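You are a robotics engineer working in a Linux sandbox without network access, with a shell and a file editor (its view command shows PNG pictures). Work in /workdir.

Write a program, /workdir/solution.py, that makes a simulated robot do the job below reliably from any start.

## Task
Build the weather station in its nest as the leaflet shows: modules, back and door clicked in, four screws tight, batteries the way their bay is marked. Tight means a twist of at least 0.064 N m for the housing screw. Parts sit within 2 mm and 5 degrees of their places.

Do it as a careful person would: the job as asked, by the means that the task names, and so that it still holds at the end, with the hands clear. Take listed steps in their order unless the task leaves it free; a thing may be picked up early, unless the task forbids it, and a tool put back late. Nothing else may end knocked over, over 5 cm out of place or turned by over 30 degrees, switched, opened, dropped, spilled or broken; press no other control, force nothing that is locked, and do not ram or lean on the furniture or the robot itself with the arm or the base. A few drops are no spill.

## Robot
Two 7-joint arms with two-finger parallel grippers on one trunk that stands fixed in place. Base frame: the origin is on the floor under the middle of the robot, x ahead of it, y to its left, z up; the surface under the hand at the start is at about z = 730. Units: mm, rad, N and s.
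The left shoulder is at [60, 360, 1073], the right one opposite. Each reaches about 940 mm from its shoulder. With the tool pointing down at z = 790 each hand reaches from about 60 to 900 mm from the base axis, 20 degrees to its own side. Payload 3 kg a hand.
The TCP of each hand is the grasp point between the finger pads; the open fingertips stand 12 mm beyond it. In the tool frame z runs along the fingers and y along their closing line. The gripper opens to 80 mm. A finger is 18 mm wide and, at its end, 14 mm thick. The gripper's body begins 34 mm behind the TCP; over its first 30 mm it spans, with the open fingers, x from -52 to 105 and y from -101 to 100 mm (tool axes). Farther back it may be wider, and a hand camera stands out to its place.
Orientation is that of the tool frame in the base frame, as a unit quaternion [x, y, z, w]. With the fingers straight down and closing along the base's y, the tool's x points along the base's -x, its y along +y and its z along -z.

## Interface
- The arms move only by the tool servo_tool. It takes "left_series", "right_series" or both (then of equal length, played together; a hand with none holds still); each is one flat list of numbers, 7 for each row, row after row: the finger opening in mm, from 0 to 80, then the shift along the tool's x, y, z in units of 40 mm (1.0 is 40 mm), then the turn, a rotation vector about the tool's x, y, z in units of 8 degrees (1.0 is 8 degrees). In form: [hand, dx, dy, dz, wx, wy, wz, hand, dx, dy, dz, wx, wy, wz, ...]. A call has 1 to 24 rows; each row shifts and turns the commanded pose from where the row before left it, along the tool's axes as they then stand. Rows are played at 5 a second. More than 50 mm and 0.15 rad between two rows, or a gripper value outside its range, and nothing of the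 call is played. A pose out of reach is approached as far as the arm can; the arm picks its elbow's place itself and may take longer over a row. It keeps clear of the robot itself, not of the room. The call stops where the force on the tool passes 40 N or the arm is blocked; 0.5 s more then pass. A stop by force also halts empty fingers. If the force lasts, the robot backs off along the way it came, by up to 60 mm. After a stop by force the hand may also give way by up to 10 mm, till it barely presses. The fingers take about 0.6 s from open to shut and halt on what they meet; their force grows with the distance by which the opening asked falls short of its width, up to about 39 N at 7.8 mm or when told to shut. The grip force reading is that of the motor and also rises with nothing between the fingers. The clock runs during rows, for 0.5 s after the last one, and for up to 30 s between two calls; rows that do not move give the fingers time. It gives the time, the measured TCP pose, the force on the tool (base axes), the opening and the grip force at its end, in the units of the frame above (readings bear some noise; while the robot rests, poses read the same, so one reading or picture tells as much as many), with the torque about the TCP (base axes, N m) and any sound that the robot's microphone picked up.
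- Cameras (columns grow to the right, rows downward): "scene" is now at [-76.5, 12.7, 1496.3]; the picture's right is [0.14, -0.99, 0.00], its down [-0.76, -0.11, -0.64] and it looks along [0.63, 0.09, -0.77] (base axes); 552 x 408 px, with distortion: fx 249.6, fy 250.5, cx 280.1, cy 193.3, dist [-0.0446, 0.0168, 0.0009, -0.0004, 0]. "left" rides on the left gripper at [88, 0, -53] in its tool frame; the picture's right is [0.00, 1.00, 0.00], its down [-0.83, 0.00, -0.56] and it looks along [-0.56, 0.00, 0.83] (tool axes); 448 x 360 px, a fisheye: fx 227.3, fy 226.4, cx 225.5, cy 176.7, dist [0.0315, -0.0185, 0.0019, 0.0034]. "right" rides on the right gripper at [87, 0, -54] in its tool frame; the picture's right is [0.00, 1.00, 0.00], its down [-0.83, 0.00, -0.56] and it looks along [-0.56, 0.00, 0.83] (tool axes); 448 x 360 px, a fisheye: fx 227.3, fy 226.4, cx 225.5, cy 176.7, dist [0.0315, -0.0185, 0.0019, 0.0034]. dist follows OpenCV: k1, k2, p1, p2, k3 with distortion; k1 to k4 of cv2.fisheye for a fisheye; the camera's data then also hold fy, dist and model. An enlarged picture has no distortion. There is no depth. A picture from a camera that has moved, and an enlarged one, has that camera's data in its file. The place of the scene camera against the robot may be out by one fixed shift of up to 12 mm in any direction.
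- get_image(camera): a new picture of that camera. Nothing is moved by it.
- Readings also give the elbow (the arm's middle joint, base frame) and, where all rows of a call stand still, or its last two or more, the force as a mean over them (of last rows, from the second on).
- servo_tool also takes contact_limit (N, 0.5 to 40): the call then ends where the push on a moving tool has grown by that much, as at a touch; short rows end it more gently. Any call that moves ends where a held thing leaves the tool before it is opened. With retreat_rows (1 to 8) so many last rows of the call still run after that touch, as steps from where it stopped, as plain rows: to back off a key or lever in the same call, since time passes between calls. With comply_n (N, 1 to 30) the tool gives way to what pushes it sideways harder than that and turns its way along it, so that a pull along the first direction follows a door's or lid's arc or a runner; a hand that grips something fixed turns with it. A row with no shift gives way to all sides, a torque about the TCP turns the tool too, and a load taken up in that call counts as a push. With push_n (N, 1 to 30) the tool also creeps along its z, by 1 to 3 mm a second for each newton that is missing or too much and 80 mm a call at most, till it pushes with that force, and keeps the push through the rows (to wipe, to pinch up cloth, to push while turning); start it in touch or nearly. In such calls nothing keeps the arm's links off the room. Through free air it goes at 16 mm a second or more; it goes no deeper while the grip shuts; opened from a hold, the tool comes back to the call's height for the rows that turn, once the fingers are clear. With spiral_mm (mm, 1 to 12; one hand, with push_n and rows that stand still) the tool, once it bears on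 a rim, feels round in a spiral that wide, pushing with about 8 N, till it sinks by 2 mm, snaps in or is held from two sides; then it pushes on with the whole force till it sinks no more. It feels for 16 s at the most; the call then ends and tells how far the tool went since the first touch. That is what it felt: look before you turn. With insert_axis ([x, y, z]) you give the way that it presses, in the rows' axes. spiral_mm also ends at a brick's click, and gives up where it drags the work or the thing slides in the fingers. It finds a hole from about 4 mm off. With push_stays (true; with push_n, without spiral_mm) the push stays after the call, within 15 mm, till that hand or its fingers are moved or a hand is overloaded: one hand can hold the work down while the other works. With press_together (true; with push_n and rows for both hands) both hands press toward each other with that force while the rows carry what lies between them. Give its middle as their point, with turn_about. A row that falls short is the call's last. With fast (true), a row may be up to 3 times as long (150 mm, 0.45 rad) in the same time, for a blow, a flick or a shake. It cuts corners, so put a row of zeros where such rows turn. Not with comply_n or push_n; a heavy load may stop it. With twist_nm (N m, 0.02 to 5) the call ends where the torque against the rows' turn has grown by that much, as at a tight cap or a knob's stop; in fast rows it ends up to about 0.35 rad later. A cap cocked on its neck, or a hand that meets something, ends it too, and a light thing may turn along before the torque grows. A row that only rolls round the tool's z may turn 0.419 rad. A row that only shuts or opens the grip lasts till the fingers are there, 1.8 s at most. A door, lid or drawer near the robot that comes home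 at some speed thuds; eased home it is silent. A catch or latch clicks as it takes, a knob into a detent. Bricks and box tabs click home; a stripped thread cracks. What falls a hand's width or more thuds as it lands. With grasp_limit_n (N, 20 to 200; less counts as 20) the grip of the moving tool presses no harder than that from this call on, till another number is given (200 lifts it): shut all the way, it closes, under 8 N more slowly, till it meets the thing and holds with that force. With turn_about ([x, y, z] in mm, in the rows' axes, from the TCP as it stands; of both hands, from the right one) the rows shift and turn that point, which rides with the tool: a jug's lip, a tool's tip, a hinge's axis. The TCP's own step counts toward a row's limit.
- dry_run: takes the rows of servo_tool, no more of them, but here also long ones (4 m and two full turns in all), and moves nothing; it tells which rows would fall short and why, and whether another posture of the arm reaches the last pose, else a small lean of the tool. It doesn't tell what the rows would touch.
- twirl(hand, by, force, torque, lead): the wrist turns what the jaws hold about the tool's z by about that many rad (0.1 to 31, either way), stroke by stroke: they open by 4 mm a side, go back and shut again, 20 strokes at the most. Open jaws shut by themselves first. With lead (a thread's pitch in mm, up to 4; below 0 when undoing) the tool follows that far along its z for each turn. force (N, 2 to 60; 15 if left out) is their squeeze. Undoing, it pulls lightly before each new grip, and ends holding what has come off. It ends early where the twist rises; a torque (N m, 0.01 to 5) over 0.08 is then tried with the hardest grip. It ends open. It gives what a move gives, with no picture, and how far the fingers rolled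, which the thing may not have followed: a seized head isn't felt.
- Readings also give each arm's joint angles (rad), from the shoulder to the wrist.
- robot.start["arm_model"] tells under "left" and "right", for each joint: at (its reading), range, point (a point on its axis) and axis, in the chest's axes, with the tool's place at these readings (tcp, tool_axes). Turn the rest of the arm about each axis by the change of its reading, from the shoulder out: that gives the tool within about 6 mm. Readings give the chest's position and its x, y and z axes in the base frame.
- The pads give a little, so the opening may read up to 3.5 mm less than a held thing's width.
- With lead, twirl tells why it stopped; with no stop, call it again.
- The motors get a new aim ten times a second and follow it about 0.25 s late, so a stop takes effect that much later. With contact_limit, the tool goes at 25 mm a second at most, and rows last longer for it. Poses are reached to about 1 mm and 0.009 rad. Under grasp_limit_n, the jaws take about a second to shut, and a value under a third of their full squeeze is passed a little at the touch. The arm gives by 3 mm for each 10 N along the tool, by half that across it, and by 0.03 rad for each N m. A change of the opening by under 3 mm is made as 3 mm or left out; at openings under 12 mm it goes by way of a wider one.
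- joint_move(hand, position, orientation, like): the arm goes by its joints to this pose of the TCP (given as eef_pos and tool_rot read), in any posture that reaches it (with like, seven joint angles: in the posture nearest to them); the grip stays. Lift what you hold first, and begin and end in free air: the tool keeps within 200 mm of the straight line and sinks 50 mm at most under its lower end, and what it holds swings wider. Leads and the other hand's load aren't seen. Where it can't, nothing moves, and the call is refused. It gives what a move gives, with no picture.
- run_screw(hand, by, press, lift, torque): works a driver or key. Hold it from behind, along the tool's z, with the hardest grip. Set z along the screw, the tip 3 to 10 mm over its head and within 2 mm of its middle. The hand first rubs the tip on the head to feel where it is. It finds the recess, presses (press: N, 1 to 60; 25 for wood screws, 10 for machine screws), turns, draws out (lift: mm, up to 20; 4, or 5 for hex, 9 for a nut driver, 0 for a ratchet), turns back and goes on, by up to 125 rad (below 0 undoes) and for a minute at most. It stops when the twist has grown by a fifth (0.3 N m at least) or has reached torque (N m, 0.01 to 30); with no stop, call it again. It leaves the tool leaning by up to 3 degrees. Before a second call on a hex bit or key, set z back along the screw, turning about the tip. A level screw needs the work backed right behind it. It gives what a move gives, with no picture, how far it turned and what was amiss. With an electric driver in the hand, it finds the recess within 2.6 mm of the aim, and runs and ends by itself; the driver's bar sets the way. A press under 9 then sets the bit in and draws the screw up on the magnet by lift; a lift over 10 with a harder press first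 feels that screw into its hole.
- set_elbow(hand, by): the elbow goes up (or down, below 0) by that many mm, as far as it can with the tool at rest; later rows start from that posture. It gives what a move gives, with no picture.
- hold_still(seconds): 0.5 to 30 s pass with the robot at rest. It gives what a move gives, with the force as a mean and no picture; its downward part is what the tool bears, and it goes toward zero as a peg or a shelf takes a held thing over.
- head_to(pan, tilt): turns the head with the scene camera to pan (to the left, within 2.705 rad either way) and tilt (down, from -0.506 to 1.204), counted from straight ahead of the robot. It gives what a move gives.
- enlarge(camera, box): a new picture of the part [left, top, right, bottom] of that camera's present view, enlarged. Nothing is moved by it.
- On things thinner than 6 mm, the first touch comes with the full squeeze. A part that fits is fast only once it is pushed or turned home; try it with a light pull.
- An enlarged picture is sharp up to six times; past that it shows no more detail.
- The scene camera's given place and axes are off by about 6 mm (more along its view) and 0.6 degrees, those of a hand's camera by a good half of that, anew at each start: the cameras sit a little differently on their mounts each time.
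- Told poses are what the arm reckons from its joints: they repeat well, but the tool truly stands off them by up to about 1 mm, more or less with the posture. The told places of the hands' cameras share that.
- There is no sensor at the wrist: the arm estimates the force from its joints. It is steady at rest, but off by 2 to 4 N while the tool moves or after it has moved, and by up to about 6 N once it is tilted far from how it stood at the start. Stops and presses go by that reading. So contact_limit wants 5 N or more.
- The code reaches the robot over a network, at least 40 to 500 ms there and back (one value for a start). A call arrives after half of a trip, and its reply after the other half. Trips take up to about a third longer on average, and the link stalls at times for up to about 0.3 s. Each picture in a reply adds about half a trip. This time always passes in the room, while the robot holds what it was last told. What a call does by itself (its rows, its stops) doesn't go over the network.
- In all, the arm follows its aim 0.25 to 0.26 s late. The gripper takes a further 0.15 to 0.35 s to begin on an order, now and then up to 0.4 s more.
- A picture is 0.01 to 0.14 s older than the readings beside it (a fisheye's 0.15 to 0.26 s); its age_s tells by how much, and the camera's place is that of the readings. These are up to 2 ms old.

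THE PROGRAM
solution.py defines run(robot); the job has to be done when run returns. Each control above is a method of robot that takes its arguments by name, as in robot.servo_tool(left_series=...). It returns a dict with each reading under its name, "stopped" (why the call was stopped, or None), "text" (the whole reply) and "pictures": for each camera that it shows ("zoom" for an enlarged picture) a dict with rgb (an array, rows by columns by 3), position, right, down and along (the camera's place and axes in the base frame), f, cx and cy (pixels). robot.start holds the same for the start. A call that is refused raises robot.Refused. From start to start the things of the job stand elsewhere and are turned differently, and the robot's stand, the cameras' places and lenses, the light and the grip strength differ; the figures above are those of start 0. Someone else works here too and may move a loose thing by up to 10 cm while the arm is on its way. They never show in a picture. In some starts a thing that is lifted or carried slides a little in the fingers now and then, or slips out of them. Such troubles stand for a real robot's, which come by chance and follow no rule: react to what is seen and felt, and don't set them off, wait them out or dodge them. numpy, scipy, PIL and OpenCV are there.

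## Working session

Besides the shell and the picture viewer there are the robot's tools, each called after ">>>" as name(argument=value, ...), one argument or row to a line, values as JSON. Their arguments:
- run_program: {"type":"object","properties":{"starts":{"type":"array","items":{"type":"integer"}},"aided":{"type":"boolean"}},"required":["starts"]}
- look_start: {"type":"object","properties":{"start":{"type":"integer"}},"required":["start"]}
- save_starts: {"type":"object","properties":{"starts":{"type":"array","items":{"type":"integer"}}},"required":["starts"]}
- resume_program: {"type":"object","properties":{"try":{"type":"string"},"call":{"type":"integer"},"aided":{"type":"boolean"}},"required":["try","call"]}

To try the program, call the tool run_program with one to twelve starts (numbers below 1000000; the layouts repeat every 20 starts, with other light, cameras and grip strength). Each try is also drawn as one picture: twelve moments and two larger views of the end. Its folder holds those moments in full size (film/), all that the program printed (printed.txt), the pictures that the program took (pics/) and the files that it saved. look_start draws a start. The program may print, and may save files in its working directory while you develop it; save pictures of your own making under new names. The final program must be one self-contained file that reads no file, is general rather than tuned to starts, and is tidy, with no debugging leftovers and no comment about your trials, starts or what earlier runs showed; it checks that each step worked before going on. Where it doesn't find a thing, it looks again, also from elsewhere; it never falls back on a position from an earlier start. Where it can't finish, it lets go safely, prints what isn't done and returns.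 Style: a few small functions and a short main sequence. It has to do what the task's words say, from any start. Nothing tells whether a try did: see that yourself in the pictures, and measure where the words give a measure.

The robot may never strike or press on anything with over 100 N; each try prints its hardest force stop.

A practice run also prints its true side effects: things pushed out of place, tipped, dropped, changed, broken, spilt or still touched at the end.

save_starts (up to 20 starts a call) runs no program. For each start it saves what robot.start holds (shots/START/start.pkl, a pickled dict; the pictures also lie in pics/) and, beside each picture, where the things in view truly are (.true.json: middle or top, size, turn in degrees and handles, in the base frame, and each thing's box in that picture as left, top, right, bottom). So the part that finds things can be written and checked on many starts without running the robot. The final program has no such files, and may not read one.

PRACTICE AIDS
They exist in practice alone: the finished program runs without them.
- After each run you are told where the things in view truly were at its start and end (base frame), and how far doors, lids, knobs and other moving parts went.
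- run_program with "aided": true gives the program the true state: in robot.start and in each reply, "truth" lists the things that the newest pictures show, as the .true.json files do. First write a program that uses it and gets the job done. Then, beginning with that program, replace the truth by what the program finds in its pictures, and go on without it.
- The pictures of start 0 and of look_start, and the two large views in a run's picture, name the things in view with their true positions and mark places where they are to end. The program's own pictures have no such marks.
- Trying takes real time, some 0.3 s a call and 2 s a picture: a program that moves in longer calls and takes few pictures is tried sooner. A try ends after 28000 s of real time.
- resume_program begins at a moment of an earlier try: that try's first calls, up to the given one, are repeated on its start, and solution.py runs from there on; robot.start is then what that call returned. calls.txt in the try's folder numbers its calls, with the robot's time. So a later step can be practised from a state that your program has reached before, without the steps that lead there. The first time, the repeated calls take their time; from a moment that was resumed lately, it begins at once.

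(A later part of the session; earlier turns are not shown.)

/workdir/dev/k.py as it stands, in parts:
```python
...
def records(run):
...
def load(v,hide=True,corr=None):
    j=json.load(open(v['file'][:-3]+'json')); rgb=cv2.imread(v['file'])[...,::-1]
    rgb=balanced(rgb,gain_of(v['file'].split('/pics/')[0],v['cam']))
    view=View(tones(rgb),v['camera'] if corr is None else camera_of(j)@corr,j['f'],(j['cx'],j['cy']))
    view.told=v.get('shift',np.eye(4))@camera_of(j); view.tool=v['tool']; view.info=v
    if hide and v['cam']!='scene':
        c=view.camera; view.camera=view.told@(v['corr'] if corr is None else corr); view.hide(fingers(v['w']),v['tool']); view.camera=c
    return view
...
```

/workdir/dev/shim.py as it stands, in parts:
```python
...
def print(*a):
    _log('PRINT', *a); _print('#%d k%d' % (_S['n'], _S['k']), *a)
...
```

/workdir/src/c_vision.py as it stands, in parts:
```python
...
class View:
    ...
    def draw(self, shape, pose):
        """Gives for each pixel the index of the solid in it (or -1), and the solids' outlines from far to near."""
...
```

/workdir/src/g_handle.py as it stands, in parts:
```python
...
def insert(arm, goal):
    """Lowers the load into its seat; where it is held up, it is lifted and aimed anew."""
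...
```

```bash
cd /workdir && cat src/h_*.py; cat build.py; cat dev/shim.py; cat dev/x_driver.py
```

```text
# ------------------------------------------------- the job

def free_hands(cell):
    """Lifts the hands from the work, and lays down whatever they hold."""
    for arm in cell.arms:
        if arm.load:
            arm.grip(0)
            if not arm.holds() or cell.latched:
                let_go(arm)
        arm.rise()
    for arm in cell.arms:
        if arm.load:
            lay_aside(arm)


def persist(cell, step, *arguments):
    """Does a step, and begins it anew when something goes wrong."""
    for _ in range(18):
        try:
            free_hands(cell)
            if any(arm.wound_up for arm in cell.arms):
                cell.park()
            result, cell.wary = step(cell, *arguments), False
            return result
        except Trouble as trouble:
            print(f"Trying again: {trouble}.")
    raise Lost("it went wrong again and again")


def place(cell, seat):
    """Fetches a part and leaves it in its seat."""
    part, goal = seat.part, cell.station @ seat.base.pose @ seat.pose
    way = choose(cell, part, [goal])
    goal = locate(way.placer, seat, yaw_of(planned_tool(way.placer, way, goal)))
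    fetch(way)
    (slant_in if part is battery else insert)(way.placer, goal)
    way.placer.release()
    cell.last_seen[part.name] = Sighting(part.shape, goal, score=part is not screw)


def fasten(cell, seat):
    """Makes the part fast that ought to lie in the seat; tells whether it is."""
    goal = cell.station @ seat.base.pose @ seat.pose
    if seat.part is screw:
        return thread(cell.placing, goal)
    if seat.press is None:
        return settle(cell.placing, seat.part, goal)
    return cell.clicked or click_home(cell.placing.arm, seat, goal)


def mount(cell, seat):
    """Fits a part. Where an attempt before may have left one in the seat, that is tried first."""
    if not cell.placing or (cell.placing.failed and not cell.latched):
        place(cell, seat)
    if not fasten(cell, seat):
        cell.placing.failed, cell.clicked = True, False
        raise Trouble(f"the {seat.part.name} is not fast in its seat")
    cell.placing = None
    cell.seated.append((seat.part, seat.base.pose @ seat.pose))
    del cell.last_seen[seat.part.name], cell.first_taken[seat.part.name]


def drive(arm, seat, aside, turned):
    """Sets the bit on a screw and turns it; gives why that ended, if it did before all turns were made.

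    The dark bit is first measured beside the station, where the bench is bright."""
    beside = arm.cell.station @ at(-85, seat.pose[1, 3])
    yaw = arm.easy_yaw(beside) + 30 + turned
    hover(arm, beside[:3, 3], yaw)
    if not arm.check_load([(0, 0, 5)]) or norm(arm.load.pose[:2, 3]) > 12 or arm.load.slip[2, 3] > 10:
        raise Trouble("the screwdriver has slid in the fingers")
    over_head = apply(locate(arm, seat, yaw), (0, 0, 16 + 7))
    arm.lower(hand_at(over_head, yaw) @ at(aside) @ at(*-arm.load.pose[:3, 3]), 3)
    return arm.cell.call("run_screw", hand=arm.name, by=15, press=10, lift=4, torque=0.08)["stopped"]


def tighten(arm, seat):
    """Drives a screw till the twist rises; where the bit misses its recess, it is turned and shifted a little."""
    aims = [(0, 0), (0, 25), (-1.5, -20), (1.5, 0), (0, -20)]
    for _ in range(10):
        stopped = drive(arm, seat, *aims[0])
        if "twist has grown" in str(stopped):
            return
        aims = aims[bool(stopped):]
        if not aims:
            break
    raise Trouble("a screw does not come tight")


def tighten_all(cell, loose):
    """Tightens those of the loose screws that one hand reaches."""
    goals = [cell.station @ seat.base.pose @ seat.pose @ at(z=20) for seat in loose]
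    way = choose(cell, driver, goals)
    fetch(way)
    for seat, goal in list(zip(loose, goals)):
        if way.placer.reaches(planned_tool(way.placer, way, goal)):
            tighten(way.placer, seat)
            loose[:] = [other for other in loose if other is not seat]


def return_driver(cell):
    """Sees to it that the screwdriver lies where it lay at first."""
    ends = [(0, 0, 0), (0, 0, 200)]
    for _ in range(3):
        way = choose(cell, driver, [cell.station @ at(z=50)])
        if norm(apply(way.pose, ends) - apply(cell.first_taken[driver.name].pose, ends), axis=1).max() < 25:
            return
        take(way)
        put_back(way.arm)
    raise Trouble("the screwdriver is not in its place")


def battery_seats(cell):
    """Reads the bay's marks: the plus end of each cell goes where its picture is copper."""
    bay = cell.station @ IN_BACK.pose @ at(0, BAY_Y, 7)
    arm = min(cell.arms, key=lambda arm: arm.stretch(bay @ DOWN))
    hover(arm, bay[:3, 3], -90 * arm.side, 40, at(x=-75))
    view = arm.look(bay[:3, 3], 40)
    seats = []
    for x in BAY_X:
        ends = [apply(bay, [(x + dx, end * y, 0) for dx in range(-4, 5) for y in range(8, 20)]) for end in (-1, 1)]
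        copper = [np.nanmean(view.sample(view.project(end)[None])[..., 2]) for end in ends]
        if not abs(copper[0] - copper[1]) > 0.1:
            raise Trouble("the marks in the bay can't be read")
        pose = at(x, BAY_Y, 14.5) @ turn(z=180 * np.argmax(copper)) @ turn(x=90)
        seats.append(Seat(battery, IN_BACK, pose, hand_at((x - 2 * np.sign(x), BAY_Y, 21.5), 0)))
    return seats


def straighten(cell):
    """Slides the station with its nest back to where it stood at first, if the work has shifted it.

    The hand aims a little beyond, because the arm gives."""
    arm, holes = cell.arms[0], [(*hole, 0) for hole in HOLES]
    holds = [IN_BACK.pose @ grip.tips @ at(z=-TIP) for grip in back.grips]
    held = min(holds, key=lambda hold: arm.twist(cell.origin @ hold))
    arm.grip(80)
    for tolerance in (1.3, 1.5, 1.7, 1.9):
        locate(arm, Seat(back, IN_BACK, at()), yaw_of(cell.origin @ held))
        if norm((apply(cell.station, holes) - apply(cell.origin, holes))[:, :2], axis=1).max() < tolerance:
            return
        arm.travel(arm.over(cell.station @ held))
        if arm.lower(cell.station @ held, 28) < 2:
            arm.grip(0)
            *aside, height = (cell.station - cell.origin)[:3, 3]
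            cell.station = at(z=height) @ cell.origin
            arm.move(at(*aside / -(norm(aside) + 0.5)) @ cell.station @ held)
            arm.grip(80)
    raise Trouble("the station is not back in its place")


def find_station(cell):
    persist(cell, get_bearings)


def fit_housing(cell):
    for seat in HOUSING_SEATS:
        persist(cell, mount, seat)


def fit_screws(cell):
    persist(cell, find, driver)
    for seat in SCREW_SEATS:
        persist(cell, mount, seat)
    loose = list(SCREW_SEATS)
    while loose:
        persist(cell, tighten_all, loose)
    try:
        persist(cell, return_driver)
    except Lost as reason:
        print(f"The screwdriver is not put back, because {reason}.")


def fit_batteries(cell):
    for seat in persist(cell, battery_seats) + [DOOR_SEAT]:
        persist(cell, mount, seat)


def finish(cell):
    persist(cell, straighten)


def run(robot):
    cell = Cell(robot)
    stages = [("finding the station", find_station), ("the inner parts and the back", fit_housing),
              ("the screws", fit_screws), ("the batteries and the door", fit_batteries), ("squaring up", finish)]
    try:
        while stages:
            stages[0][1](cell)
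            stages.pop(0)
        print("The weather station is built.")
    except (Trouble, Lost, robot.Refused) as reason:
        print(f"Stopped, because {reason}. Not done: {'; '.join(name for name, _ in stages)}.")
    try:
        free_hands(cell)
        cell.park()
    except (Trouble, robot.Refused) as reason:
        print(f"The hands are not parked, because {reason}.")
"""build.py [dev [key=value ...]]"""
import glob, sys
text = "\n\n".join(open(f).read().rstrip("\n") + "\n" for f in sorted(glob.glob("/workdir/src/*.py")))
if len(sys.argv) > 1:
    o = dict(SKIP=0, STOP=99, KEEP=0, CAP=3600, DROP=0, STATE=None, FROM=None, EXTRA=None)
    o.update(a.split("=", 1) for a in sys.argv[2:])
    if o["FROM"]:
        line = [l for l in open(f"/workdir/runs/{o['FROM']}/log.txt") if f" MOUNT {o['SKIP']} " in l][0]
        o["STATE"] = line.split(" state ")[1].strip(); print("resume at call", line.split()[0])
    text += "\n" + "".join(f"{k} = {o[k]}\n" for k in ("SKIP", "STOP", "KEEP", "STATE", "CAP", "DROP")) + open("/workdir/dev/shim.py").read()
    if o["EXTRA"]: text += open(o["EXTRA"]).read()
open("/workdir/solution.py", "w").write(text)
compile(text, "solution.py", "exec"); print(len(text.splitlines()), "lines")


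# ================= development shim (not part of the final program) =================
import time as _time, pickle as _pickle, traceback as _tb
np.set_printoptions(precision=1, suppress=True, linewidth=200)
_S = dict(n=0, t=0.0, truth=[], log=None, cell=None, k=0, due={}, rng=None)
_NAMES = {id(v): k for k, v in globals().items() if k in
          'FRONT NEST GLASS BACKLIGHT SPEAKER BOARD PRESSURE RADIO KEYS BACK SCREW BATTERY DOOR DRIVER RACKED'.split()}
_TRUE = dict(FRONT='front housing', NEST='front housing', GLASS='display glass', BACKLIGHT='backlight panel', SPEAKER='speaker', BOARD='main board', PRESSURE='pressure module',
             RADIO='radio module', KEYS='key block', BACK='back housing', SCREW='housing screw', BATTERY='copper battery', DOOR='battery door', DRIVER='screwdriver', RACKED='housing screw', SCREW_HEAD='housing screw')
def _log(*a):
    if _S['log'] is None: _S['log'] = open('log.txt', 'w')
    _S['log'].write('#%d %.0fs ' % (_S['n'], _S['t']) + ' '.join(str(x) for x in a) + '\n'); _S['log'].flush()
def _ps(T):
    l, y = lean_and_yaw(T); return '%s lean%s yaw%.1f' % (T[:3, 3], l[:2], y)
def _ts(T):
    l, y = lean_and_yaw(T @ DOWN); return '%s lean%s yaw%.0f' % (T[:3, 3], l[:2], y)
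def _drop(s, k):
    h = 'left' if 'left_series' in k else 'right'; arm = _S['cell'].arms[h == 'right']
    if h not in _S['due']: return
    if not arm.load: del _S['due'][h]; return
    rows = np.reshape(k[h + '_series'], (-1, 7)).copy(); r = max(_S['due'][h], 0)
    if r >= len(rows) - 3 or len(k) > 1 or arm.jaws > 0 or arm.other.load or abs(rows[:, 1:]).sum() < .5:
        _S['due'][h] -= max(len(rows) - 3, 0); return
    del _S['due'][h]
    rows = rows[:r + 4]; rows[r:, 0] = min(arm.width + 7, 80)
    s.r.servo_tool(**{h + '_series': [float(v) for v in rows.ravel()]}); _S['n'] += 1
    rep = s.r.servo_tool(**{h + '_series': [0.] * 7})
    _log('INJECTED DROP', arm.load.part.name, rep[h + '_eef_pos'])
    return dict(rep, stopped='injected drop')
def _schedule(r, arm, part, grip, pose):
    _S['rng'] = _S['rng'] or np.random.default_rng(int(abs(arm.camera.mount[0, 3]) * 1e4))
    g = _S['rng']
    if g.random() < DROP: _S['due'][arm.name] = int(g.uniform(0, 20) if g.random() < .6 else g.uniform(20, 60))
class _Robot:
    def __init__(s, r): s.r, s.Refused, s.start = r, r.Refused, r.start
    def __getattr__(s, name):
        def f(**k):
            _S['n'] += 1
            if _S['t'] > CAP: raise SystemError('dev cap')
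            rep = _drop(s, k) if name == 'servo_tool' and _S['due'] else None
            rep = rep or getattr(s.r, name)(**k)
            _S['t'] = rep.get('time', _S['t'])
            if rep.get('truth') and rep.get('pictures'): _S['truth'] = rep['truth']
            extra = [l for l in rep['text'].split('\n') if not l.startswith(('left_', 'right_', 'time', 'chest', 'head'))]
            if name not in ('enlarge', 'get_image') and (name != 'servo_tool' or 'push_n' in k or 'twist_nm' in k or any('joints allow' not in l and 'stops so far' not in l for l in extra)):
                h = k.get('hand') or ('left' if 'left_series' in k else 'right')
                _log('   ', name, h, k.get('push_n', ''), rep.get(h + '_eef_pos'), 'F', rep.get(h + '_contact_force'), 'T', rep.get(h + '_wrist_torque'), ' | '.join(l for l in extra if 'joints allow' not in l)[:300])
            return rep
        return f
def _rgb(view):
    L, a, b = np.moveaxis(np.nan_to_num(view.image, nan=-1), -1, 0); rg = L + b / 3
    return np.clip((np.exp(np.dstack([rg - b, rg - a / 2, rg + a / 2])) - .1) * 255, 0, 255).astype(np.uint8)
def _overlay(views, shape, pose, tag):
    ims = []
    for view in views:
        im = (255 * (_rgb(view) / 255.) ** .7).astype(np.uint8)
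        for u in view.project(apply(pose, outline_points(view,shape,pose,4*view.grain_at(apply(pose,corners_of(shape))))[0])): cv2.circle(im, tuple(np.int32(u * 16)), 8, (0, 0, 255), -1, cv2.LINE_AA, 4)
        for u in find_edges(view, shape, pose, .8).found: cv2.circle(im, tuple(np.int32(u * 16)), 6, (0, 255, 0), -1, cv2.LINE_AA, 4)
        ims.append(cv2.resize(im, (int(im.shape[1] * 448 / im.shape[0]), 448)))
    cv2.imwrite('f%04d_%s.jpg' % (_S['n'], tag), np.hstack(ims), [cv2.IMWRITE_JPEG_QUALITY, 85])
def _truth(name, point):
    c = [t for t in _S['truth'] if _TRUE[name] in t['name'] and 'rest' not in t['name']]
    if not c: return ''
    t = min(c, key=lambda t: norm(np.array(t['centre']) - point))
    return 'TRUE d=%s yaw%s tilt%s' % (point - t['centre'], t['yaw'], t['tilt'])
def _wrap(name, post, owner=None):
    old = getattr(owner, name) if owner else globals()[name]
    def new(*a, **k):
        r = old(*a, **k)
        try: post(r, *a, **k)
        except Exception: _log('shim error', _tb.format_exc()[-300:])
        return r
    if owner: setattr(owner, name, new)
    else: globals()[name] = new
import sys as _sys
def _keep(who, name, views, guess, r, more=None):
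    with open('keep.pkl', 'ab') as f: _pickle.dump(dict(n=_S['n'], k=_S['k'], who=who, name=name, views=[dict(v.info, camera=v.camera) for v in views], guess=guess, result=r, more=more, truth=_S['truth']), f)
def _looked(v, cam, points, margin): v.info = dict(n=_S['n'], cam=cam.name, tool=cam.shift @ cam.carrier(), corr=cam.correction, shift=cam.shift, mount=cam.mount, w=_S['cell'].reply.get(cam.name + '_opening'))
_wrap('look', _looked, Camera)
_wrap('call', lambda r, cell, *a, **k: _S.update(cell=cell), Cell)
def _fit(r, views, shape, guess, freedom, *a, **k):
    who = _sys._getframe(2).f_code.co_name; name = _NAMES[id(shape)]
    if who == 'sightings': return
    if who == 'best_fit': _log('      try q%.2f' % r[1], _ps(r[0])); return
    if who == 'identify': return
    who = who.replace('settle', 'check_seated')
    if isinstance(guess, list): guess = guess[0]
    m = middle_of(shape, r[0]); d = m - middle_of(shape, guess)
    if who == 'check_load':
        _log('  fit', who, name, 'q%.2f' % r[1], 'moved', d, rotvec(r[0] @ inv(guess)))
    else: _log('  fit', who, name, 'q%.2f' % r[1], 'moved', d, rotvec(r[0] @ inv(guess)), _ps(r[0]), _truth(name, m))
    _overlay(views, shape, r[0], who + '_' + name)
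    _keep(who, name, views, guess, r, freedom)
_wrap('fit', _fit)
_wrap('best_fit', _fit)
def _ident(r, views, guess, eye):
    name = _NAMES[id(r.shape)]; _keep('identify', name, views, guess.pose, (r.pose, r.score), eye)
    _log('  identify', views[0].info['cam'], name, 's%.2f q%.2f' % (guess.score, r.score), _ps(r.pose), _truth(name, r.middle)); _overlay(views, r.shape, r.pose, 'identify_' + name)
_wrap('identify', _ident)
def _matches(r, cell, view, part, spot, reach, fallen):
    r = likeliest(r, 4); _keep('matches', _NAMES[id(part.shape)], [view], spot, [(m.score, m.pose) for m in r])
    s = ' '.join('%.2f%s' % (m.score, m.middle[:2].round()) for m in r)
    if _sys._getframe(2).f_code.co_name == 'look_round': _log('  hand matches', s)
    elif r and r[0].score > .15: _log('     head matches', s)
_wrap('sightings', _matches)
def _cal(r, nest, st):
    _log('calibrate', r[0][:3, 3], rotvec(r[0]).round(2).tolist(), _ps(r[1]), _truth('NEST', apply(r[1], (0, 0, 16))))
_wrap('feel_level', lambda r, *a: _log('level', r))
_wrap('calibrate', _cal)
_wrap('lower', lambda r, arm, goal, start, up=UP: _log('  lower', arm.name, 'left %.1f' % r, 'err', (arm.pose - goal)[:3, 3], rotvec(arm.pose @ inv(goal)), _ts(arm.pose), 'F', arm.cell.reply[arm.name + '_contact_force']), Arm)
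_wrap('travel', lambda r, arm, goal: abs(arm.cell.reply[arm.name + '_joint angles'][2]) > 1.5 and _log('  POSTURE', arm.name, _ts(arm.pose), arm.cell.reply[arm.name + '_joint angles'], arm.cell.reply[arm.name + '_elbow']), Arm)
_wrap('close_on', lambda r, arm, part, grip, pose: _log('  gripped', arm.name, part.name, grip.role, 'w', arm.width, 'slip', arm.load.slip[:3, 3], rotvec(arm.load.slip)), Arm)
_wrap('close_on', _schedule, Arm)
_wrap('check_load', lambda r, arm, *d: _log('    slip', arm.load.slip[:3, 3], rotvec(arm.load.slip), 'w', arm.width, _truth(_NAMES[id(arm.load.part.shape)], middle_of(arm.load.part.shape, arm.pose @ arm.load.pose))), Arm)
_wrap('roll', lambda r, arm, a, s: a > 0 and abs(arm.reading('wrist_torque')[2]) > .45 and _log('      roll', round(a), 'yaw %.0f' % yaw_of(arm.pose), 'w', arm.width, arm.reading('wrist_torque'), arm.reading('joint angles')), Arm)
def _drove(r, arm, seat, aside, turned):
    tip = inv(arm.cell.station @ seat.base.pose @ seat.pose @ at(z=16)) @ arm.pose @ arm.load.pose
    yaw = arm.easy_yaw(arm.cell.station @ at(-85, seat.pose[1, 3])) + 30 + turned
    T = [t for t in _S['truth'] if 'housing screw' in t['name'] and 'rest' not in t['name']]
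    g = (arm.cell.station @ seat.base.pose @ seat.pose)[:3, 3]
    _log('  DROVE', seat.pose[:2, 3], 'aside', aside, turned, 'tip in tool axes', tip[:3, 3] @ hand_at((0, 0, 0), yaw)[:3, :3], r, 'true', min(T, key=lambda t: norm(t['centre'] - g))['centre'] if T else '')
_wrap('drive', _drove)
_wrap('straighten', lambda r, cell: _log('CENTRED', (cell.station - cell.origin)[:3, 3]))
_wrap('fasten', lambda r, cell, seat: r or _log('NOT FAST'))
_effort = effort
def effort(way, views, goals):
    way.cost = _effort(way, views, goals); way.views = views; return way.cost
_wrap('drag', lambda r, cell, m, s: _log('  DRAGGED', m, s))
_take, _mount, _Cell, _run, _persist = take, mount, Cell, run, persist
def take(way):
    _log(' TAKE', way.part.name, way.grip.role, way.arm.name, 'pitch', way.pitch, 'placer', way.placer and way.placer.name, 'twist %.0f stretch %.0f open %.0f' % (way.arm.twist(way.tool), way.arm.stretch(way.tool), way.grip.opening), 'cost %.1f crowd %.2f' % (way.cost, crowding(way, way.views)))
    return _take(way)
def mount(cell, seat):
    k = _S['k']
    if k < SKIP:
        cell.seated.append((seat.part, seat.base.pose @ seat.pose)); _S['k'] += 1; return
    if k >= STOP: raise Lost('dev stop')
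    _log('MOUNT', k, seat.part.name, 'state', repr([T.round(6).tolist() for T in [cell.station] + [T for c in (cell.head, cell.arms[0].camera, cell.arms[1].camera) for T in (c.shift, c.correction, c.mount)]]))
    _mount(cell, seat); _S['k'] += 1
_print = print
def print(*a):
    _log('PRINT', *a); _print('#%d k%d' % (_S['n'], _S['k']), *a)
if STATE:
    def get_bearings(cell):
        cell.station, *R = map(np.array, STATE); cell.origin = cell.station
        for k, c in enumerate((cell.head, cell.arms[0].camera, cell.arms[1].camera)): c.shift, c.correction, c.mount = R[3 * k:3 * k + 3]
def run(robot):
    t = _time.time()
    try: _run(_Robot(robot))
    except SystemError: print('dev cap')
    except Exception: print(_tb.format_exc()[-900:])
    print('real %.0f s, cpu %.0f s, sim %.0f s' % (_time.time() - t, _time.process_time(), _S['t']))

def _schedule2(r, arm, part, grip, pose):
    if part is driver and not _S.get('dd'):
        _S['dd'] = 1; _S['due'][arm.name] = int(_S['rng'].uniform(3, 16))
    if part is door and grip.role == 'fit' and not _S.get('dd2') and _S['rng'].random() < .6:
        _S['dd2'] = 1; _S['due'][arm.name] = int(_S['rng'].uniform(6, 20))
_wrap('close_on', _schedule2, Arm)
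```

```bash
cd /workdir && cp -r src src_bak10 && cat dev/k.py && cat dev/t_plain.py && ls runs | tail -30 && cat dev/ed.py dev/lg.sh
```

```text
from scipy.optimize import least_squares
import sys,glob,pickle,json,os
for _f in sorted(glob.glob('/workdir/src/[a-h]_*.py')): exec(compile(open(_f).read(),_f,'exec'))
np.set_printoptions(precision=2,suppress=True,linewidth=190)
def records(run):
    R=[]
    with open(f'/workdir/runs/{run}/keep.pkl','rb') as f:
        while True:
            try: R.append(pickle.load(f))
            except Exception: break
    calls=[int(l.split()[0]) for l in open(f'/workdir/runs/{run}/calls.txt') if 'enlarge' in l]
    pics=sorted(glob.glob(f'/workdir/runs/{run}/pics/*_zoom.png'),key=lambda p:int(os.path.basename(p).split('_')[0]))
    m=dict(zip(calls,pics))
    for r in R:
        r['run']=run
        for v in r['views']: v['file']=m.get(v['n'])
    return R
import functools
@functools.lru_cache(None)
def gain_of(run,cam):
    rgb=cv2.imread(sorted(glob.glob(f'{run}/pics/*_{cam}.png'),key=lambda p:int(os.path.basename(p).split('_')[0]))[-1])[...,::-1]
    return balance(rgb)
def load(v,hide=True,corr=None):
    j=json.load(open(v['file'][:-3]+'json')); rgb=cv2.imread(v['file'])[...,::-1]
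    rgb=balanced(rgb,gain_of(v['file'].split('/pics/')[0],v['cam']))
    view=View(tones(rgb),v['camera'] if corr is None else camera_of(j)@corr,j['f'],(j['cx'],j['cy']))
    view.told=v.get('shift',np.eye(4))@camera_of(j); view.tool=v['tool']; view.info=v
    if hide and v['cam']!='scene':
        c=view.camera; view.camera=view.told@(v['corr'] if corr is None else corr); view.hide(fingers(v['w']),v['tool']); view.camera=c
    return view
def rgb_of(view):
    L,a,b=np.moveaxis(np.nan_to_num(view.image,nan=-1),-1,0); rg=L+b/3
    return np.clip((np.exp(np.dstack([rg-b,rg-a/2,rg+a/2]))-.1)*255,0,255).astype(np.uint8)
def overlay(view,shape=None,pose=None,reach=.8,size=448,gamma=.7,text=''):
    im=(255*(rgb_of(view)/255.)**gamma).astype(np.uint8); k=size/im.shape[0]; im=cv2.resize(im,None,fx=k,fy=k,interpolation=cv2.INTER_CUBIC)
    if shape is not None:
        pts=outline_points(view,shape,pose,4*view.grain_at(apply(pose,corners_of(shape))))[0]
        for u in view.project(apply(pose,pts)): cv2.circle(im,tuple(np.int32(((u+.5)*k-.5)*16)),10,(0,0,255),-1,cv2.LINE_AA,4)
        if reach:
            for u in find_edges(view,shape,pose,reach).found: cv2.circle(im,tuple(np.int32(((u+.5)*k-.5)*16)),8,(0,255,0),-1,cv2.LINE_AA,4)
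    cv2.putText(im,text,(3,14),0,.45,(0,0,0),3); cv2.putText(im,text,(3,14),0,.45,(255,255,255),1)
    return im
def sheet(ims,cols,out='/workdir/dev/m.png'):
    h=max(i.shape[0] for i in ims); w=max(i.shape[1] for i in ims)
    ims=[np.pad(i,((0,h-i.shape[0]),(0,w-i.shape[1]),(0,0))) for i in ims]
    ims+= [ims[0]*0]*(-len(ims)%cols)
    cv2.imwrite(out,np.vstack([np.hstack(ims[i:i+cols]) for i in range(0,len(ims),cols)]))
def mk(e,D=np.eye(4),hide=True):
    p=e['pic']; v=View(tones(p['rgb']),camera_of(p)@D,p['f'],(p['cx'],p['cy']))
    if hide: v.hide(fingers(e['w']),e['pose'])
    return v
import sys; sys.path.insert(0,'/workdir/dev')
from k import *
def evenness(pixels):
    pixels = pixels[np.isfinite(pixels[:,0])]
    return np.mean(norm((pixels - np.median(pixels, axis=0)) / (0.25, 0.06, 0.06), axis=1) < 1)
def ev2(pixels):
    pixels = pixels[np.isfinite(pixels[:,0])]
    return np.mean(norm((pixels - np.median(pixels, axis=0)) / (0.12, 0.06, 0.06), axis=1) < 1)
for run in sorted(os.listdir('runs')):
    if not run.startswith('072'): continue
    for r in records(run):
        if r['name']=='DOOR' and r['who']=='identify':
            vs=[load(v) for v in r['views']]; pose,q=r['result']
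            t=[t for t in r['truth'] if 'battery door' in t['name'] and 'rest' not in t['name']]
            d=norm(middle_of(DOOR,pose)-t[0]['centre']) if t else -1
            px=[v.image[v.draw(DOOR,pose)[0]>=0] for v in vs]
            print(run,r['n'],'q%.2f'%q,'d%.0f'%d,['%.2f %.2f'%(evenness(p),ev2(p)) for p in px],[np.nanmedian(p,axis=0) for p in px][0], pose[:3,3])
071_start713
071_start714
071_start715
071_start716
071_start718
071_start719
072_start701
072_start704
072_start705
072_start706
072_start707
072_start709
072_start710
072_start717
072_start722
072_start728
072_start735
072_start736
073_start740
073_start743
073_start744
073_start745
073_start748
073_start750
073_start751
073_start753
073_start754
073_start757
073_start758
073_start759
def sub(f,a,b,n=1):
    f='/workdir/'+f; s=open(f).read(); assert s.count(a)>=1,(f,a); open(f,'w').write(s.replace(a,b) if n==0 else s.replace(a,b,n))
def between(f,a,b,new):
    f='/workdir/'+f; s=open(f).read(); i=s.index(a); j=s.index(b,i+1) if b else len(s); open(f,'w').write(s[:i]+new+s[j:])
#!/bin/bash
# lg.sh RUN FROM TO : log lines between two call numbers
grep -v "try q\|head matches" /workdir/runs/$1/log.txt | sed 's/ state .*//' | awk -v a=${2:-0} -v b=${3:-99999} '{n=substr($1,2)+0; if(n>=a&&n<=b)print}' | cut -c1-${4:-200}
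```

```bash
cd /workdir && cat > dev/t_vis.py <<'E'
import sys; sys.path.insert(0,'/workdir/dev')
from k import *
import collections
G=globals(); out=collections.defaultdict(list)
for run in sorted(os.listdir('runs')):
    if not run.startswith(('072','073')): continue
    for r in records(run):
        if r['who'] in('identify','check_seated') and r['name'] not in ('SCREW','RACKED'):
            pose,q=r['result']
            if q<.33: continue
            vs=[load(v) for v in r['views']]; shape=G[r['name']]
            px=[v.image[v.draw(shape,pose)[0]>=0][:,0] for v in vs]
            vis=np.isfinite(np.hstack(px)).mean()
            out[r['name'],r['who']].append((round(vis,2),round(q,2),run,r['n']))
for k,v in out.items(): print(k,len(v),sorted(v)[:3])
E
time python3 dev/t_vis.py
```

```text
('GLASS', 'identify') 25 [(np.float64(1.0), np.float64(0.86), '072_start722', 147), (np.float64(1.0), np.float64(0.86), '073_start751', 103), (np.float64(1.0), np.float64(0.88), '072_start705', 103)]
('GLASS', 'check_seated') 25 [(np.float64(1.0), np.float64(0.51), '073_start758', 180), (np.float64(1.0), np.float64(0.59), '073_start758', 157), (np.float64(1.0), np.float64(0.61), '073_start740', 156)]
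('BACKLIGHT', 'identify') 24 [(np.float64(1.0), np.float64(0.8), '073_start751', 177), (np.float64(1.0), np.float64(0.81), '073_start744', 177), (np.float64(1.0), np.float64(0.82), '072_start705', 177)]
('BACKLIGHT', 'check_seated') 24 [(np.float64(1.0), np.float64(0.85), '073_start758', 254), (np.float64(1.0), np.float64(0.86), '073_start753', 230), (np.float64(1.0), np.float64(0.93), '073_start754', 230)]
('SPEAKER', 'identify') 25 [(np.float64(1.0), np.float64(0.69), '073_start757', 249), (np.float64(1.0), np.float64(0.79), '073_start740', 248), (np.float64(1.0), np.float64(0.79), '073_start754', 248)]
('SPEAKER', 'check_seated') 24 [(np.float64(1.0), np.float64(0.77), '072_start736', 311), (np.float64(1.0), np.float64(0.78), '073_start740', 319), (np.float64(1.0), np.float64(0.78), '073_start744', 350)]
('BOARD', 'identify') 25 [(np.float64(1.0), np.float64(0.74), '072_start722', 405), (np.float64(1.0), np.float64(0.74), '073_start748', 310), (np.float64(1.0), np.float64(0.75), '072_start701', 310)]
('BOARD', 'check_seated') 24 [(np.float64(1.0), np.float64(0.8), '072_start736', 385), (np.float64(1.0), np.float64(0.82), '072_start722', 458), (np.float64(1.0), np.float64(0.82), '073_start745', 405)]
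('KEYS', 'identify') 32 [(np.float64(1.0), np.float64(0.35), '072_start710', 418), (np.float64(1.0), np.float64(0.39), '073_start744', 480), (np.float64(1.0), np.float64(0.68), '073_start744', 442)]
('KEYS', 'check_seated') 24 [(np.float64(1.0), np.float64(0.61), '072_start710', 460), (np.float64(1.0), np.float64(0.61), '073_start759', 429), (np.float64(1.0), np.float64(0.63), '072_start707', 430)]
('RADIO', 'identify') 54 [(np.float64(1.0), np.float64(0.72), '072_start722', 534), (np.float64(1.0), np.float64(0.8), '073_start745', 480), (np.float64(1.0), np.float64(0.82), '073_start750', 447)]
('PRESSURE', 'identify') 48 [(np.float64(0.64), np.float64(0.35), '073_start757', 575), (np.float64(1.0), np.float64(0.35), '072_start728', 624), (np.float64(1.0), np.float64(0.39), '072_start701', 543)]
('BACK', 'identify') 31 [(np.float64(0.93), np.float64(0.79), '072_start722', 764), (np.float64(0.93), np.float64(0.85), '073_start758', 712), (np.float64(0.93), np.float64(0.85), '073_start758', 712)]
('DRIVER', 'identify') 394 [(np.float64(0.77), np.float64(0.51), '073_start758', 1256), (np.float64(0.77), np.float64(0.51), '073_start758', 1256), (np.float64(0.78), np.float64(0.53), '073_start751', 1142)]
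('BATTERY', 'identify') 72 [(np.float64(0.01), np.float64(0.55), '073_start751', 1537), (np.float64(1.0), np.float64(0.33), '073_start751', 1529), (np.float64(1.0), np.float64(0.55), '072_start728', 1699)]
('DOOR', 'identify') 85 [(np.float64(0.81), np.float64(0.38), '072_start710', 2285), (np.float64(0.89), np.float64(0.38), '072_start710', 2281), (np.float64(0.9), np.float64(0.59), '072_start710', 1766)]
real	1m25.420s
user	1m20.767s
sys	0m3.058s
```

```bash
cd /workdir && grep -n "PRINT\|INJECTED\|TAKE screwdriver\|DRAGGED" runs/073_start759/log.txt | cut -c1-170 | tail -50; grep -n "PRINT\|INJECTED\|TAKE screwdriver\|DRAGGED" runs/073_start748/log.txt | cut -c1-170 | tail -40
```

```text
478:#1067 1544s  TAKE screwdriver pass right pitch 0 placer left twist 11 stretch 418 open 39 cost 0.7 crowd 0.00
485:#1096 1579s INJECTED DROP screwdriver [617.3, -86.0, 851.4]
486:#1096 1583s PRINT Trying again: the right hand was stopped: injected drop.
569:#1112 1629s  TAKE screwdriver pass right pitch 0 placer None twist 12 stretch 487 open 39 cost 19.2 crowd 1.08
572:#1127 1650s PRINT Trying again: the fingers have no room at the screwdriver.
654:#1138 1671s  TAKE screwdriver pass right pitch 0 placer left twist 13 stretch 485 open 39 cost 17.1 crowd 0.89
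657:#1153 1702s PRINT Trying again: the fingers have no room at the screwdriver.
739:#1166 1742s  TAKE screwdriver pass right pitch 0 placer None twist 12 stretch 486 open 39 cost 24.1 crowd 0.98
742:#1181 1762s PRINT Trying again: the fingers have no room at the screwdriver.
825:#1202 1812s   DRAGGED [ 543.4 -108.8  750.5] [-45.    0.5  -0.1]
846:#1214 1842s  TAKE screwdriver pass right pitch 0 placer None twist 15 stretch 471 open 39 cost 10.5 crowd 0.21
849:#1239 1874s PRINT Trying again: the fingers have no room at the screwdriver.
879:#1250 1897s  TAKE screwdriver pass right pitch 0 placer left twist 15 stretch 472 open 39 cost 11.3 crowd 0.31
882:#1273 1929s PRINT Trying again: the fingers have no room at the screwdriver.
920:#1284 1951s  TAKE screwdriver pass right pitch 0 placer left twist 15 stretch 472 open 39 cost 14.4 crowd 0.32
923:#1309 1987s PRINT Trying again: the fingers have no room at the screwdriver.
955:#1331 2031s   DRAGGED [ 533.8 -108.7  749.1] [-45.    0.5  -0.1]
965:#1341 2051s  TAKE screwdriver pass right pitch 0 placer left twist 12 stretch 473 open 39 cost 8.7 crowd 0.36
968:#1366 2082s PRINT Trying again: the fingers have no room at the screwdriver.
998:#1377 2104s  TAKE screwdriver pass right pitch 0 placer left twist 12 stretch 473 open 39 cost 12.0 crowd 0.38
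1001:#1402 2137s PRINT Trying again: the fingers have no room at the screwdriver.
1049:#1413 2158s  TAKE screwdriver pass right pitch 0 placer left twist 12 stretch 473 open 39 cost 14.6 crowd 0.34
1052:#1438 2192s PRINT Trying again: the fingers have no room at the screwdriver.
1083:#1456 2226s PRINT Trying again: the right hand was stopped: stopped in row 2 (right hand): the force on the tool passed its limit at 40 N (the readings are from afte
1095:#1478 2286s   DRAGGED [ 532.6 -108.3  749.5] [-45.    0.5  -0.1]
1105:#1488 2324s  TAKE screwdriver pass right pitch 0 placer left twist 10 stretch 474 open 39 cost 8.4 crowd 0.32
1108:#1513 2371s PRINT Trying again: the fingers have no room at the screwdriver.
1118:#1524 2411s  TAKE screwdriver pass right pitch 0 placer left twist 9 stretch 474 open 39 cost 11.7 crowd 0.36
1121:#1549 2457s PRINT Trying again: the fingers have no room at the screwdriver.
1131:#1561 2534s  TAKE screwdriver pass right pitch 0 placer left twist 9 stretch 474 open 39 cost 15.0 crowd 0.38
1134:#1584 2578s PRINT Trying again: the fingers have no room at the screwdriver.
1146:#1607 2678s   DRAGGED [ 531.9 -107.7  749.2] [-45.    0.5  -0.1]
1192:#1617 2714s  TAKE screwdriver pass right pitch 0 placer left twist 5 stretch 474 open 39 cost 8.3 crowd 0.31
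1195:#1641 2766s PRINT Trying again: the fingers have no room at the screwdriver.
1212:#1654 2847s  TAKE screwdriver pass right pitch 0 placer left twist 5 stretch 473 open 39 cost 11.4 crowd 0.32
1215:#1678 2894s PRINT Trying again: the fingers have no room at the screwdriver.
1225:#1690 2973s  TAKE screwdriver pass right pitch 0 placer left twist 5 stretch 474 open 39 cost 14.4 crowd 0.32
1228:#1714 3018s PRINT Trying again: the fingers have no room at the screwdriver.
1240:#1737 3116s   DRAGGED [ 526.6 -106.5  750. ] [-45.    0.5  -0.1]
1251:#1747 3153s  TAKE screwdriver pass right pitch 0 placer left twist 7 stretch 464 open 39 cost 0.7 crowd 0.00
1504:#2052 3887s INJECTED DROP battery door [543.5, 37.5, 807.7]
1505:#2052 3891s PRINT Trying again: the right hand was stopped: injected drop.
1607:#2247 4145s PRINT Trying again: the station is not back in its place.
1620:#2327 4242s PRINT The weather station is built.
1621:#2328 4247s PRINT real 4182 s, cpu 501 s, sim 4247 s
456:#758 1310s PRINT Trying again: the screw is no longer where it was.
586:#1123 2049s  TAKE screwdriver pass right pitch 0 placer left twist 19 stretch 435 open 39 cost 0.9 crowd 0.00
593:#1152 2091s INJECTED DROP screwdriver [668.2, -136.6, 851.2]
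594:#1152 2096s PRINT Trying again: the right hand was stopped: injected drop.
636:#1167 2144s  TAKE screwdriver pass right pitch 0 placer None twist 17 stretch 512 open 39 cost 19.0 crowd 1.06
639:#1183 2173s PRINT Trying again: the fingers have no room at the screwdriver.
761:#1203 2223s  TAKE screwdriver pass right pitch 0 placer left twist 18 stretch 510 open 39 cost 17.9 crowd 0.96
764:#1219 2266s PRINT Trying again: the fingers have no room at the screwdriver.
847:#1234 2320s  TAKE screwdriver pass right pitch 0 placer None twist 17 stretch 513 open 39 cost 25.2 crowd 1.08
850:#1250 2347s PRINT Trying again: the fingers have no room at the screwdriver.
1056:#1316 2500s   DRAGGED [ 596.1 -157.7  750.1] [-45.   -0.   -0.1]
1107:#1326 2523s  TAKE screwdriver pass right pitch 0 placer left twist 23 stretch 497 open 39 cost 9.5 crowd 0.41
1110:#1349 2565s PRINT Trying again: the fingers have no room at the screwdriver.
1144:#1360 2590s  TAKE screwdriver pass right pitch 0 placer left twist 23 stretch 497 open 39 cost 12.4 crowd 0.40
1147:#1383 2631s PRINT Trying again: the fingers have no room at the screwdriver.
1184:#1396 2664s  TAKE screwdriver pass right pitch 0 placer None twist 24 stretch 496 open 39 cost 16.8 crowd 0.24
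1187:#1419 2701s PRINT Trying again: the fingers have no room at the screwdriver.
1202:#1441 2749s   DRAGGED [ 587.2 -157.4  749.3] [-45.   -0.   -0.1]
1284:#1451 2771s  TAKE screwdriver pass right pitch 0 placer left twist 26 stretch 487 open 39 cost 0.9 crowd 0.00
1316:#1501 2865s PRINT Trying again: the screwdriver has slid in the fingers.
1335:#1543 2950s  TAKE screwdriver pass right pitch 0 placer left twist 18 stretch 440 open 39 cost 0.9 crowd 0.00
1423:#1662 3311s  TAKE screwdriver pass left pitch 0 placer right twist 177 stretch 598 open 39 cost 1.5 crowd 0.00
1567:#1807 3650s PRINT Trying again: the fingers have no room at the battery.
1677:#2068 4075s PRINT The weather station is built.
1678:#2069 4082s PRINT real 4013 s, cpu 422 s, sim 4082 s
```

```bash
cd /workdir && dev/lg.sh 073_start759 1096 1460 190 | grep -v "identify\|hand matches" | head -60; ls runs/073_start759/f1[23]*jpg | head -30
```

```text
#1096 1579s INJECTED DROP screwdriver [617.3, -86.0, 851.4]
#1096 1583s PRINT Trying again: the right hand was stopped: injected drop.
#1100 1591s     joint_move right  [380.8, -520.7, 950.3] F [-0.9, -0.4, -0.2] T [0.07, -0.01, 0.16] 
#1112 1629s  TAKE screwdriver pass right pitch 0 placer None twist 12 stretch 487 open 39 cost 19.2 crowd 1.08
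#1121 1642s   fit take DRIVER q0.64 moved [-0.3 -0.3 -0.2] [-0.3 -0.5 -0.1] [ 539.3 -210.2  744.1] lean[-86.1   3.5] yaw153.1 TRUE d=[-3.7  1.  -3.1] yaw-90.0 tilt43
#1127 1650s   lower right left 38.6 err [ 0.4 -0.2 38.9] [-0.  -0.2  0.4] [549.7 -85.  792.5] lean[-0.  -0.2] yaw87 F [-0.4, 0.1, -0.3]
#1127 1650s PRINT Trying again: the fingers have no room at the screwdriver.
#1138 1671s  TAKE screwdriver pass right pitch 0 placer left twist 13 stretch 485 open 39 cost 17.1 crowd 0.89
#1147 1695s   fit take DRIVER q0.60 moved [ 0.2 -0.3  1. ] [ 0.  -2.9 -0.2] [ 539.3 -210.4  745.1] lean[-86.5   3.5] yaw162.1 TRUE d=[-3.6  0.8 -2.7] yaw-90.0 tilt43
#1153 1702s   lower right left 38.5 err [ 0.3  0.2 39.1] [ 0.3 -0.   0. ] [547.9 -84.7 792.3] lean[ 0.3 -0. ] yaw87 F [0.8, 0.1, 3.3]
#1153 1702s PRINT Trying again: the fingers have no room at the screwdriver.
#1166 1742s  TAKE screwdriver pass right pitch 0 placer None twist 12 stretch 486 open 39 cost 24.1 crowd 0.98
#1175 1755s   fit take DRIVER q0.65 moved [-0.2 -0.3  1.1] [-0.2 -2.7 -0.5] [ 539.3 -210.3  743.9] lean[-86.    3.4] yaw157.6 TRUE d=[-3.7  0.9 -3.2] yaw-90.0 tilt43
#1181 1762s   lower right left 38.9 err [ 0.6  0.9 39.1] [-0.2 -0.2  0.3] [549.  -83.9 792.3] lean[-0.2 -0.2] yaw87 F [-0.6, 0.4, 0.2]
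#1181 1762s PRINT Trying again: the fingers have no room at the screwdriver.
#1200 1806s   lower right left 15.0 err [ 0.9  0.6 15. ] [ 0.4  0.  -0.2] [ 544.3 -108.1  777.6] lean[0.4 0. ] yaw72 F [0.1, -0.3, 0.0]
#1201 1811s     servo_tool right 6 [498.1, -108.9, 763.0] F [0.3, -0.6, -0.2] T [0.04, 0.08, 0.11] 
#1202 1812s   DRAGGED [ 543.4 -108.8  750.5] [-45.    0.5  -0.1]
#1214 1842s  TAKE screwdriver pass right pitch 0 placer None twist 15 stretch 471 open 39 cost 10.5 crowd 0.21
#1223 1856s   fit take DRIVER q0.61 moved [-0.1 -0.1 -0.1] [ 0.1 -4.1 -0.4] [ 532.1 -209.9  739.7] lean[-84.7   1.5] yaw-162.1 TRUE d=[-1.1  0.2 -4. ] yaw-90.0 tilt2
#1239 1874s   lower right left 6.0 err [-0.2  0.1  6.6] [ 0.  -0.2 -0.3] [530.3 -83.9 758.5] lean[ 0.  -0.2] yaw90 F [-0.2, -0.7, 0.2]
#1239 1874s PRINT Trying again: the fingers have no room at the screwdriver.
#1250 1897s  TAKE screwdriver pass right pitch 0 placer left twist 15 stretch 472 open 39 cost 11.3 crowd 0.31
#1259 1913s   fit take DRIVER q0.65 moved [-0.  -0.  -0.4] [ 0.4 -0.5 -0.2] [ 531.6 -209.9  739.7] lean[-84.7   1.8] yaw-167.3 TRUE d=[-1.2  0.2 -4. ] yaw-90.0 tilt2
#1273 1929s   lower right left 13.8 err [ 1.   0.4 14.1] [ 0.2 -0.5 -0.2] [532.4 -83.6 765.8] lean[ 0.2 -0.5] yaw90 F [2.1, -0.5, 4.0]
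#1273 1929s PRINT Trying again: the fingers have no room at the screwdriver.
#1284 1951s  TAKE screwdriver pass right pitch 0 placer left twist 15 stretch 472 open 39 cost 14.4 crowd 0.32
#1293 1970s   fit take DRIVER q0.64 moved [-0.2 -0.2  0. ] [ 0.1 -2.4 -0.2] [ 532.  -210.1  740.2] lean[-84.9   1.5] yaw-168.8 TRUE d=[-1.2  0.  -3.8] yaw-90.0 tilt2
#1309 1987s   lower right left 6.8 err [ 0.6 -0.3  6.8] [-0.4 -0.1  0.1] [532.3 -84.5 758.5] lean[-0.4 -0.1] yaw90 F [-1.3, 0.4, -1.2]
#1309 1987s PRINT Trying again: the fingers have no room at the screwdriver.
#1329 2025s   lower right left 13.4 err [-0.   0.2 13.6] [ 0.1 -0.2  0.2] [ 533.8 -108.5  774.8] lean[ 0.1 -0.2] yaw73 F [-2.1, -0.8, 0.7]
#1330 2030s     servo_tool right 6 [489.0, -107.9, 755.5] F [0.4, -0.7, 0.1] T [0.07, 0.0, 0.07] 
#1331 2031s   DRAGGED [ 533.8 -108.7  749.1] [-45.    0.5  -0.1]
#1341 2051s  TAKE screwdriver pass right pitch 0 placer left twist 12 stretch 473 open 39 cost 8.7 crowd 0.36
#1350 2064s   fit take DRIVER q0.64 moved [ 0.1 -0.1  0.2] [ 0.5 -0.6  0.2] [ 526.9 -209.5  741.2] lean[-85.1   4.9] yaw-174.8 TRUE d=[-1.2  0.5 -3.5] yaw-93.0 tilt1
#1366 2082s   lower right left 6.5 err [ 0.1 -0.1  6.8] [-0.   0.   0.3] [532.5 -83.8 758.5] lean[ 0. -0.] yaw88 F [-1.9, 1.1, 1.3]
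#1366 2082s PRINT Trying again: the fingers have no room at the screwdriver.
#1377 2104s  TAKE screwdriver pass right pitch 0 placer left twist 12 stretch 473 open 39 cost 12.0 crowd 0.38
#1386 2120s   fit take DRIVER q0.63 moved [-0.1 -0.4  0.2] [-0.1 -1.2 -0.1] [ 526.9 -209.4  740.9] lean[-85.1   4.9] yaw-173.2 TRUE d=[-1.2  0.6 -3.6] yaw-93.0 tilt1
#1402 2137s   lower right left 6.4 err [ 0.3 -0.1  6.7] [-0.2 -0.1 -0.1] [532.5 -83.7 758.4] lean[-0.2 -0.1] yaw87 F [-2.8, -0.2, 3.1]
#1402 2137s PRINT Trying again: the fingers have no room at the screwdriver.
#1413 2158s  TAKE screwdriver pass right pitch 0 placer left twist 12 stretch 473 open 39 cost 14.6 crowd 0.34
#1422 2174s   fit take DRIVER q0.65 moved [-0.   0.2  0.1] [ 0.1 -1.7 -0. ] [ 527.  -209.2  740.3] lean[-84.8   4.9] yaw-172.3 TRUE d=[-1.1  0.8 -3.8] yaw-93.0 tilt1
#1438 2192s   lower right left 6.7 err [-0.5  0.6  6.9] [ 0.2  0.1 -0. ] [531.5 -82.8 758.5] lean[0.2 0.1] yaw87 F [0.2, -2.0, -0.3]
#1438 2192s PRINT Trying again: the fingers have no room at the screwdriver.
#1456 2226s     servo_tool right  [532.9, -109.5, 774.8] F [-2.1, 0.1, 0.8] T [-0.02, -0.03, 0.16] stops so far: 1, the hardest at 40 N | stopped in row 2 (right hand): the force on the tool
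#1456 2226s PRINT Trying again: the right hand was stopped: stopped in row 2 (right hand): the force on the tool passed its limit at 40 N (the readings are from after the stop); the commande
runs/073_start759/f1212_identify_DRIVER.jpg
runs/073_start759/f1223_take_DRIVER.jpg
runs/073_start759/f1250_identify_DRIVER.jpg
runs/073_start759/f1259_take_DRIVER.jpg
runs/073_start759/f1284_identify_DRIVER.jpg
runs/073_start759/f1293_take_DRIVER.jpg
runs/073_start759/f1320_identify_DRIVER.jpg
runs/073_start759/f1341_identify_DRIVER.jpg
runs/073_start759/f1350_take_DRIVER.jpg
runs/073_start759/f1377_identify_DRIVER.jpg
runs/073_start759/f1386_take_DRIVER.jpg
```

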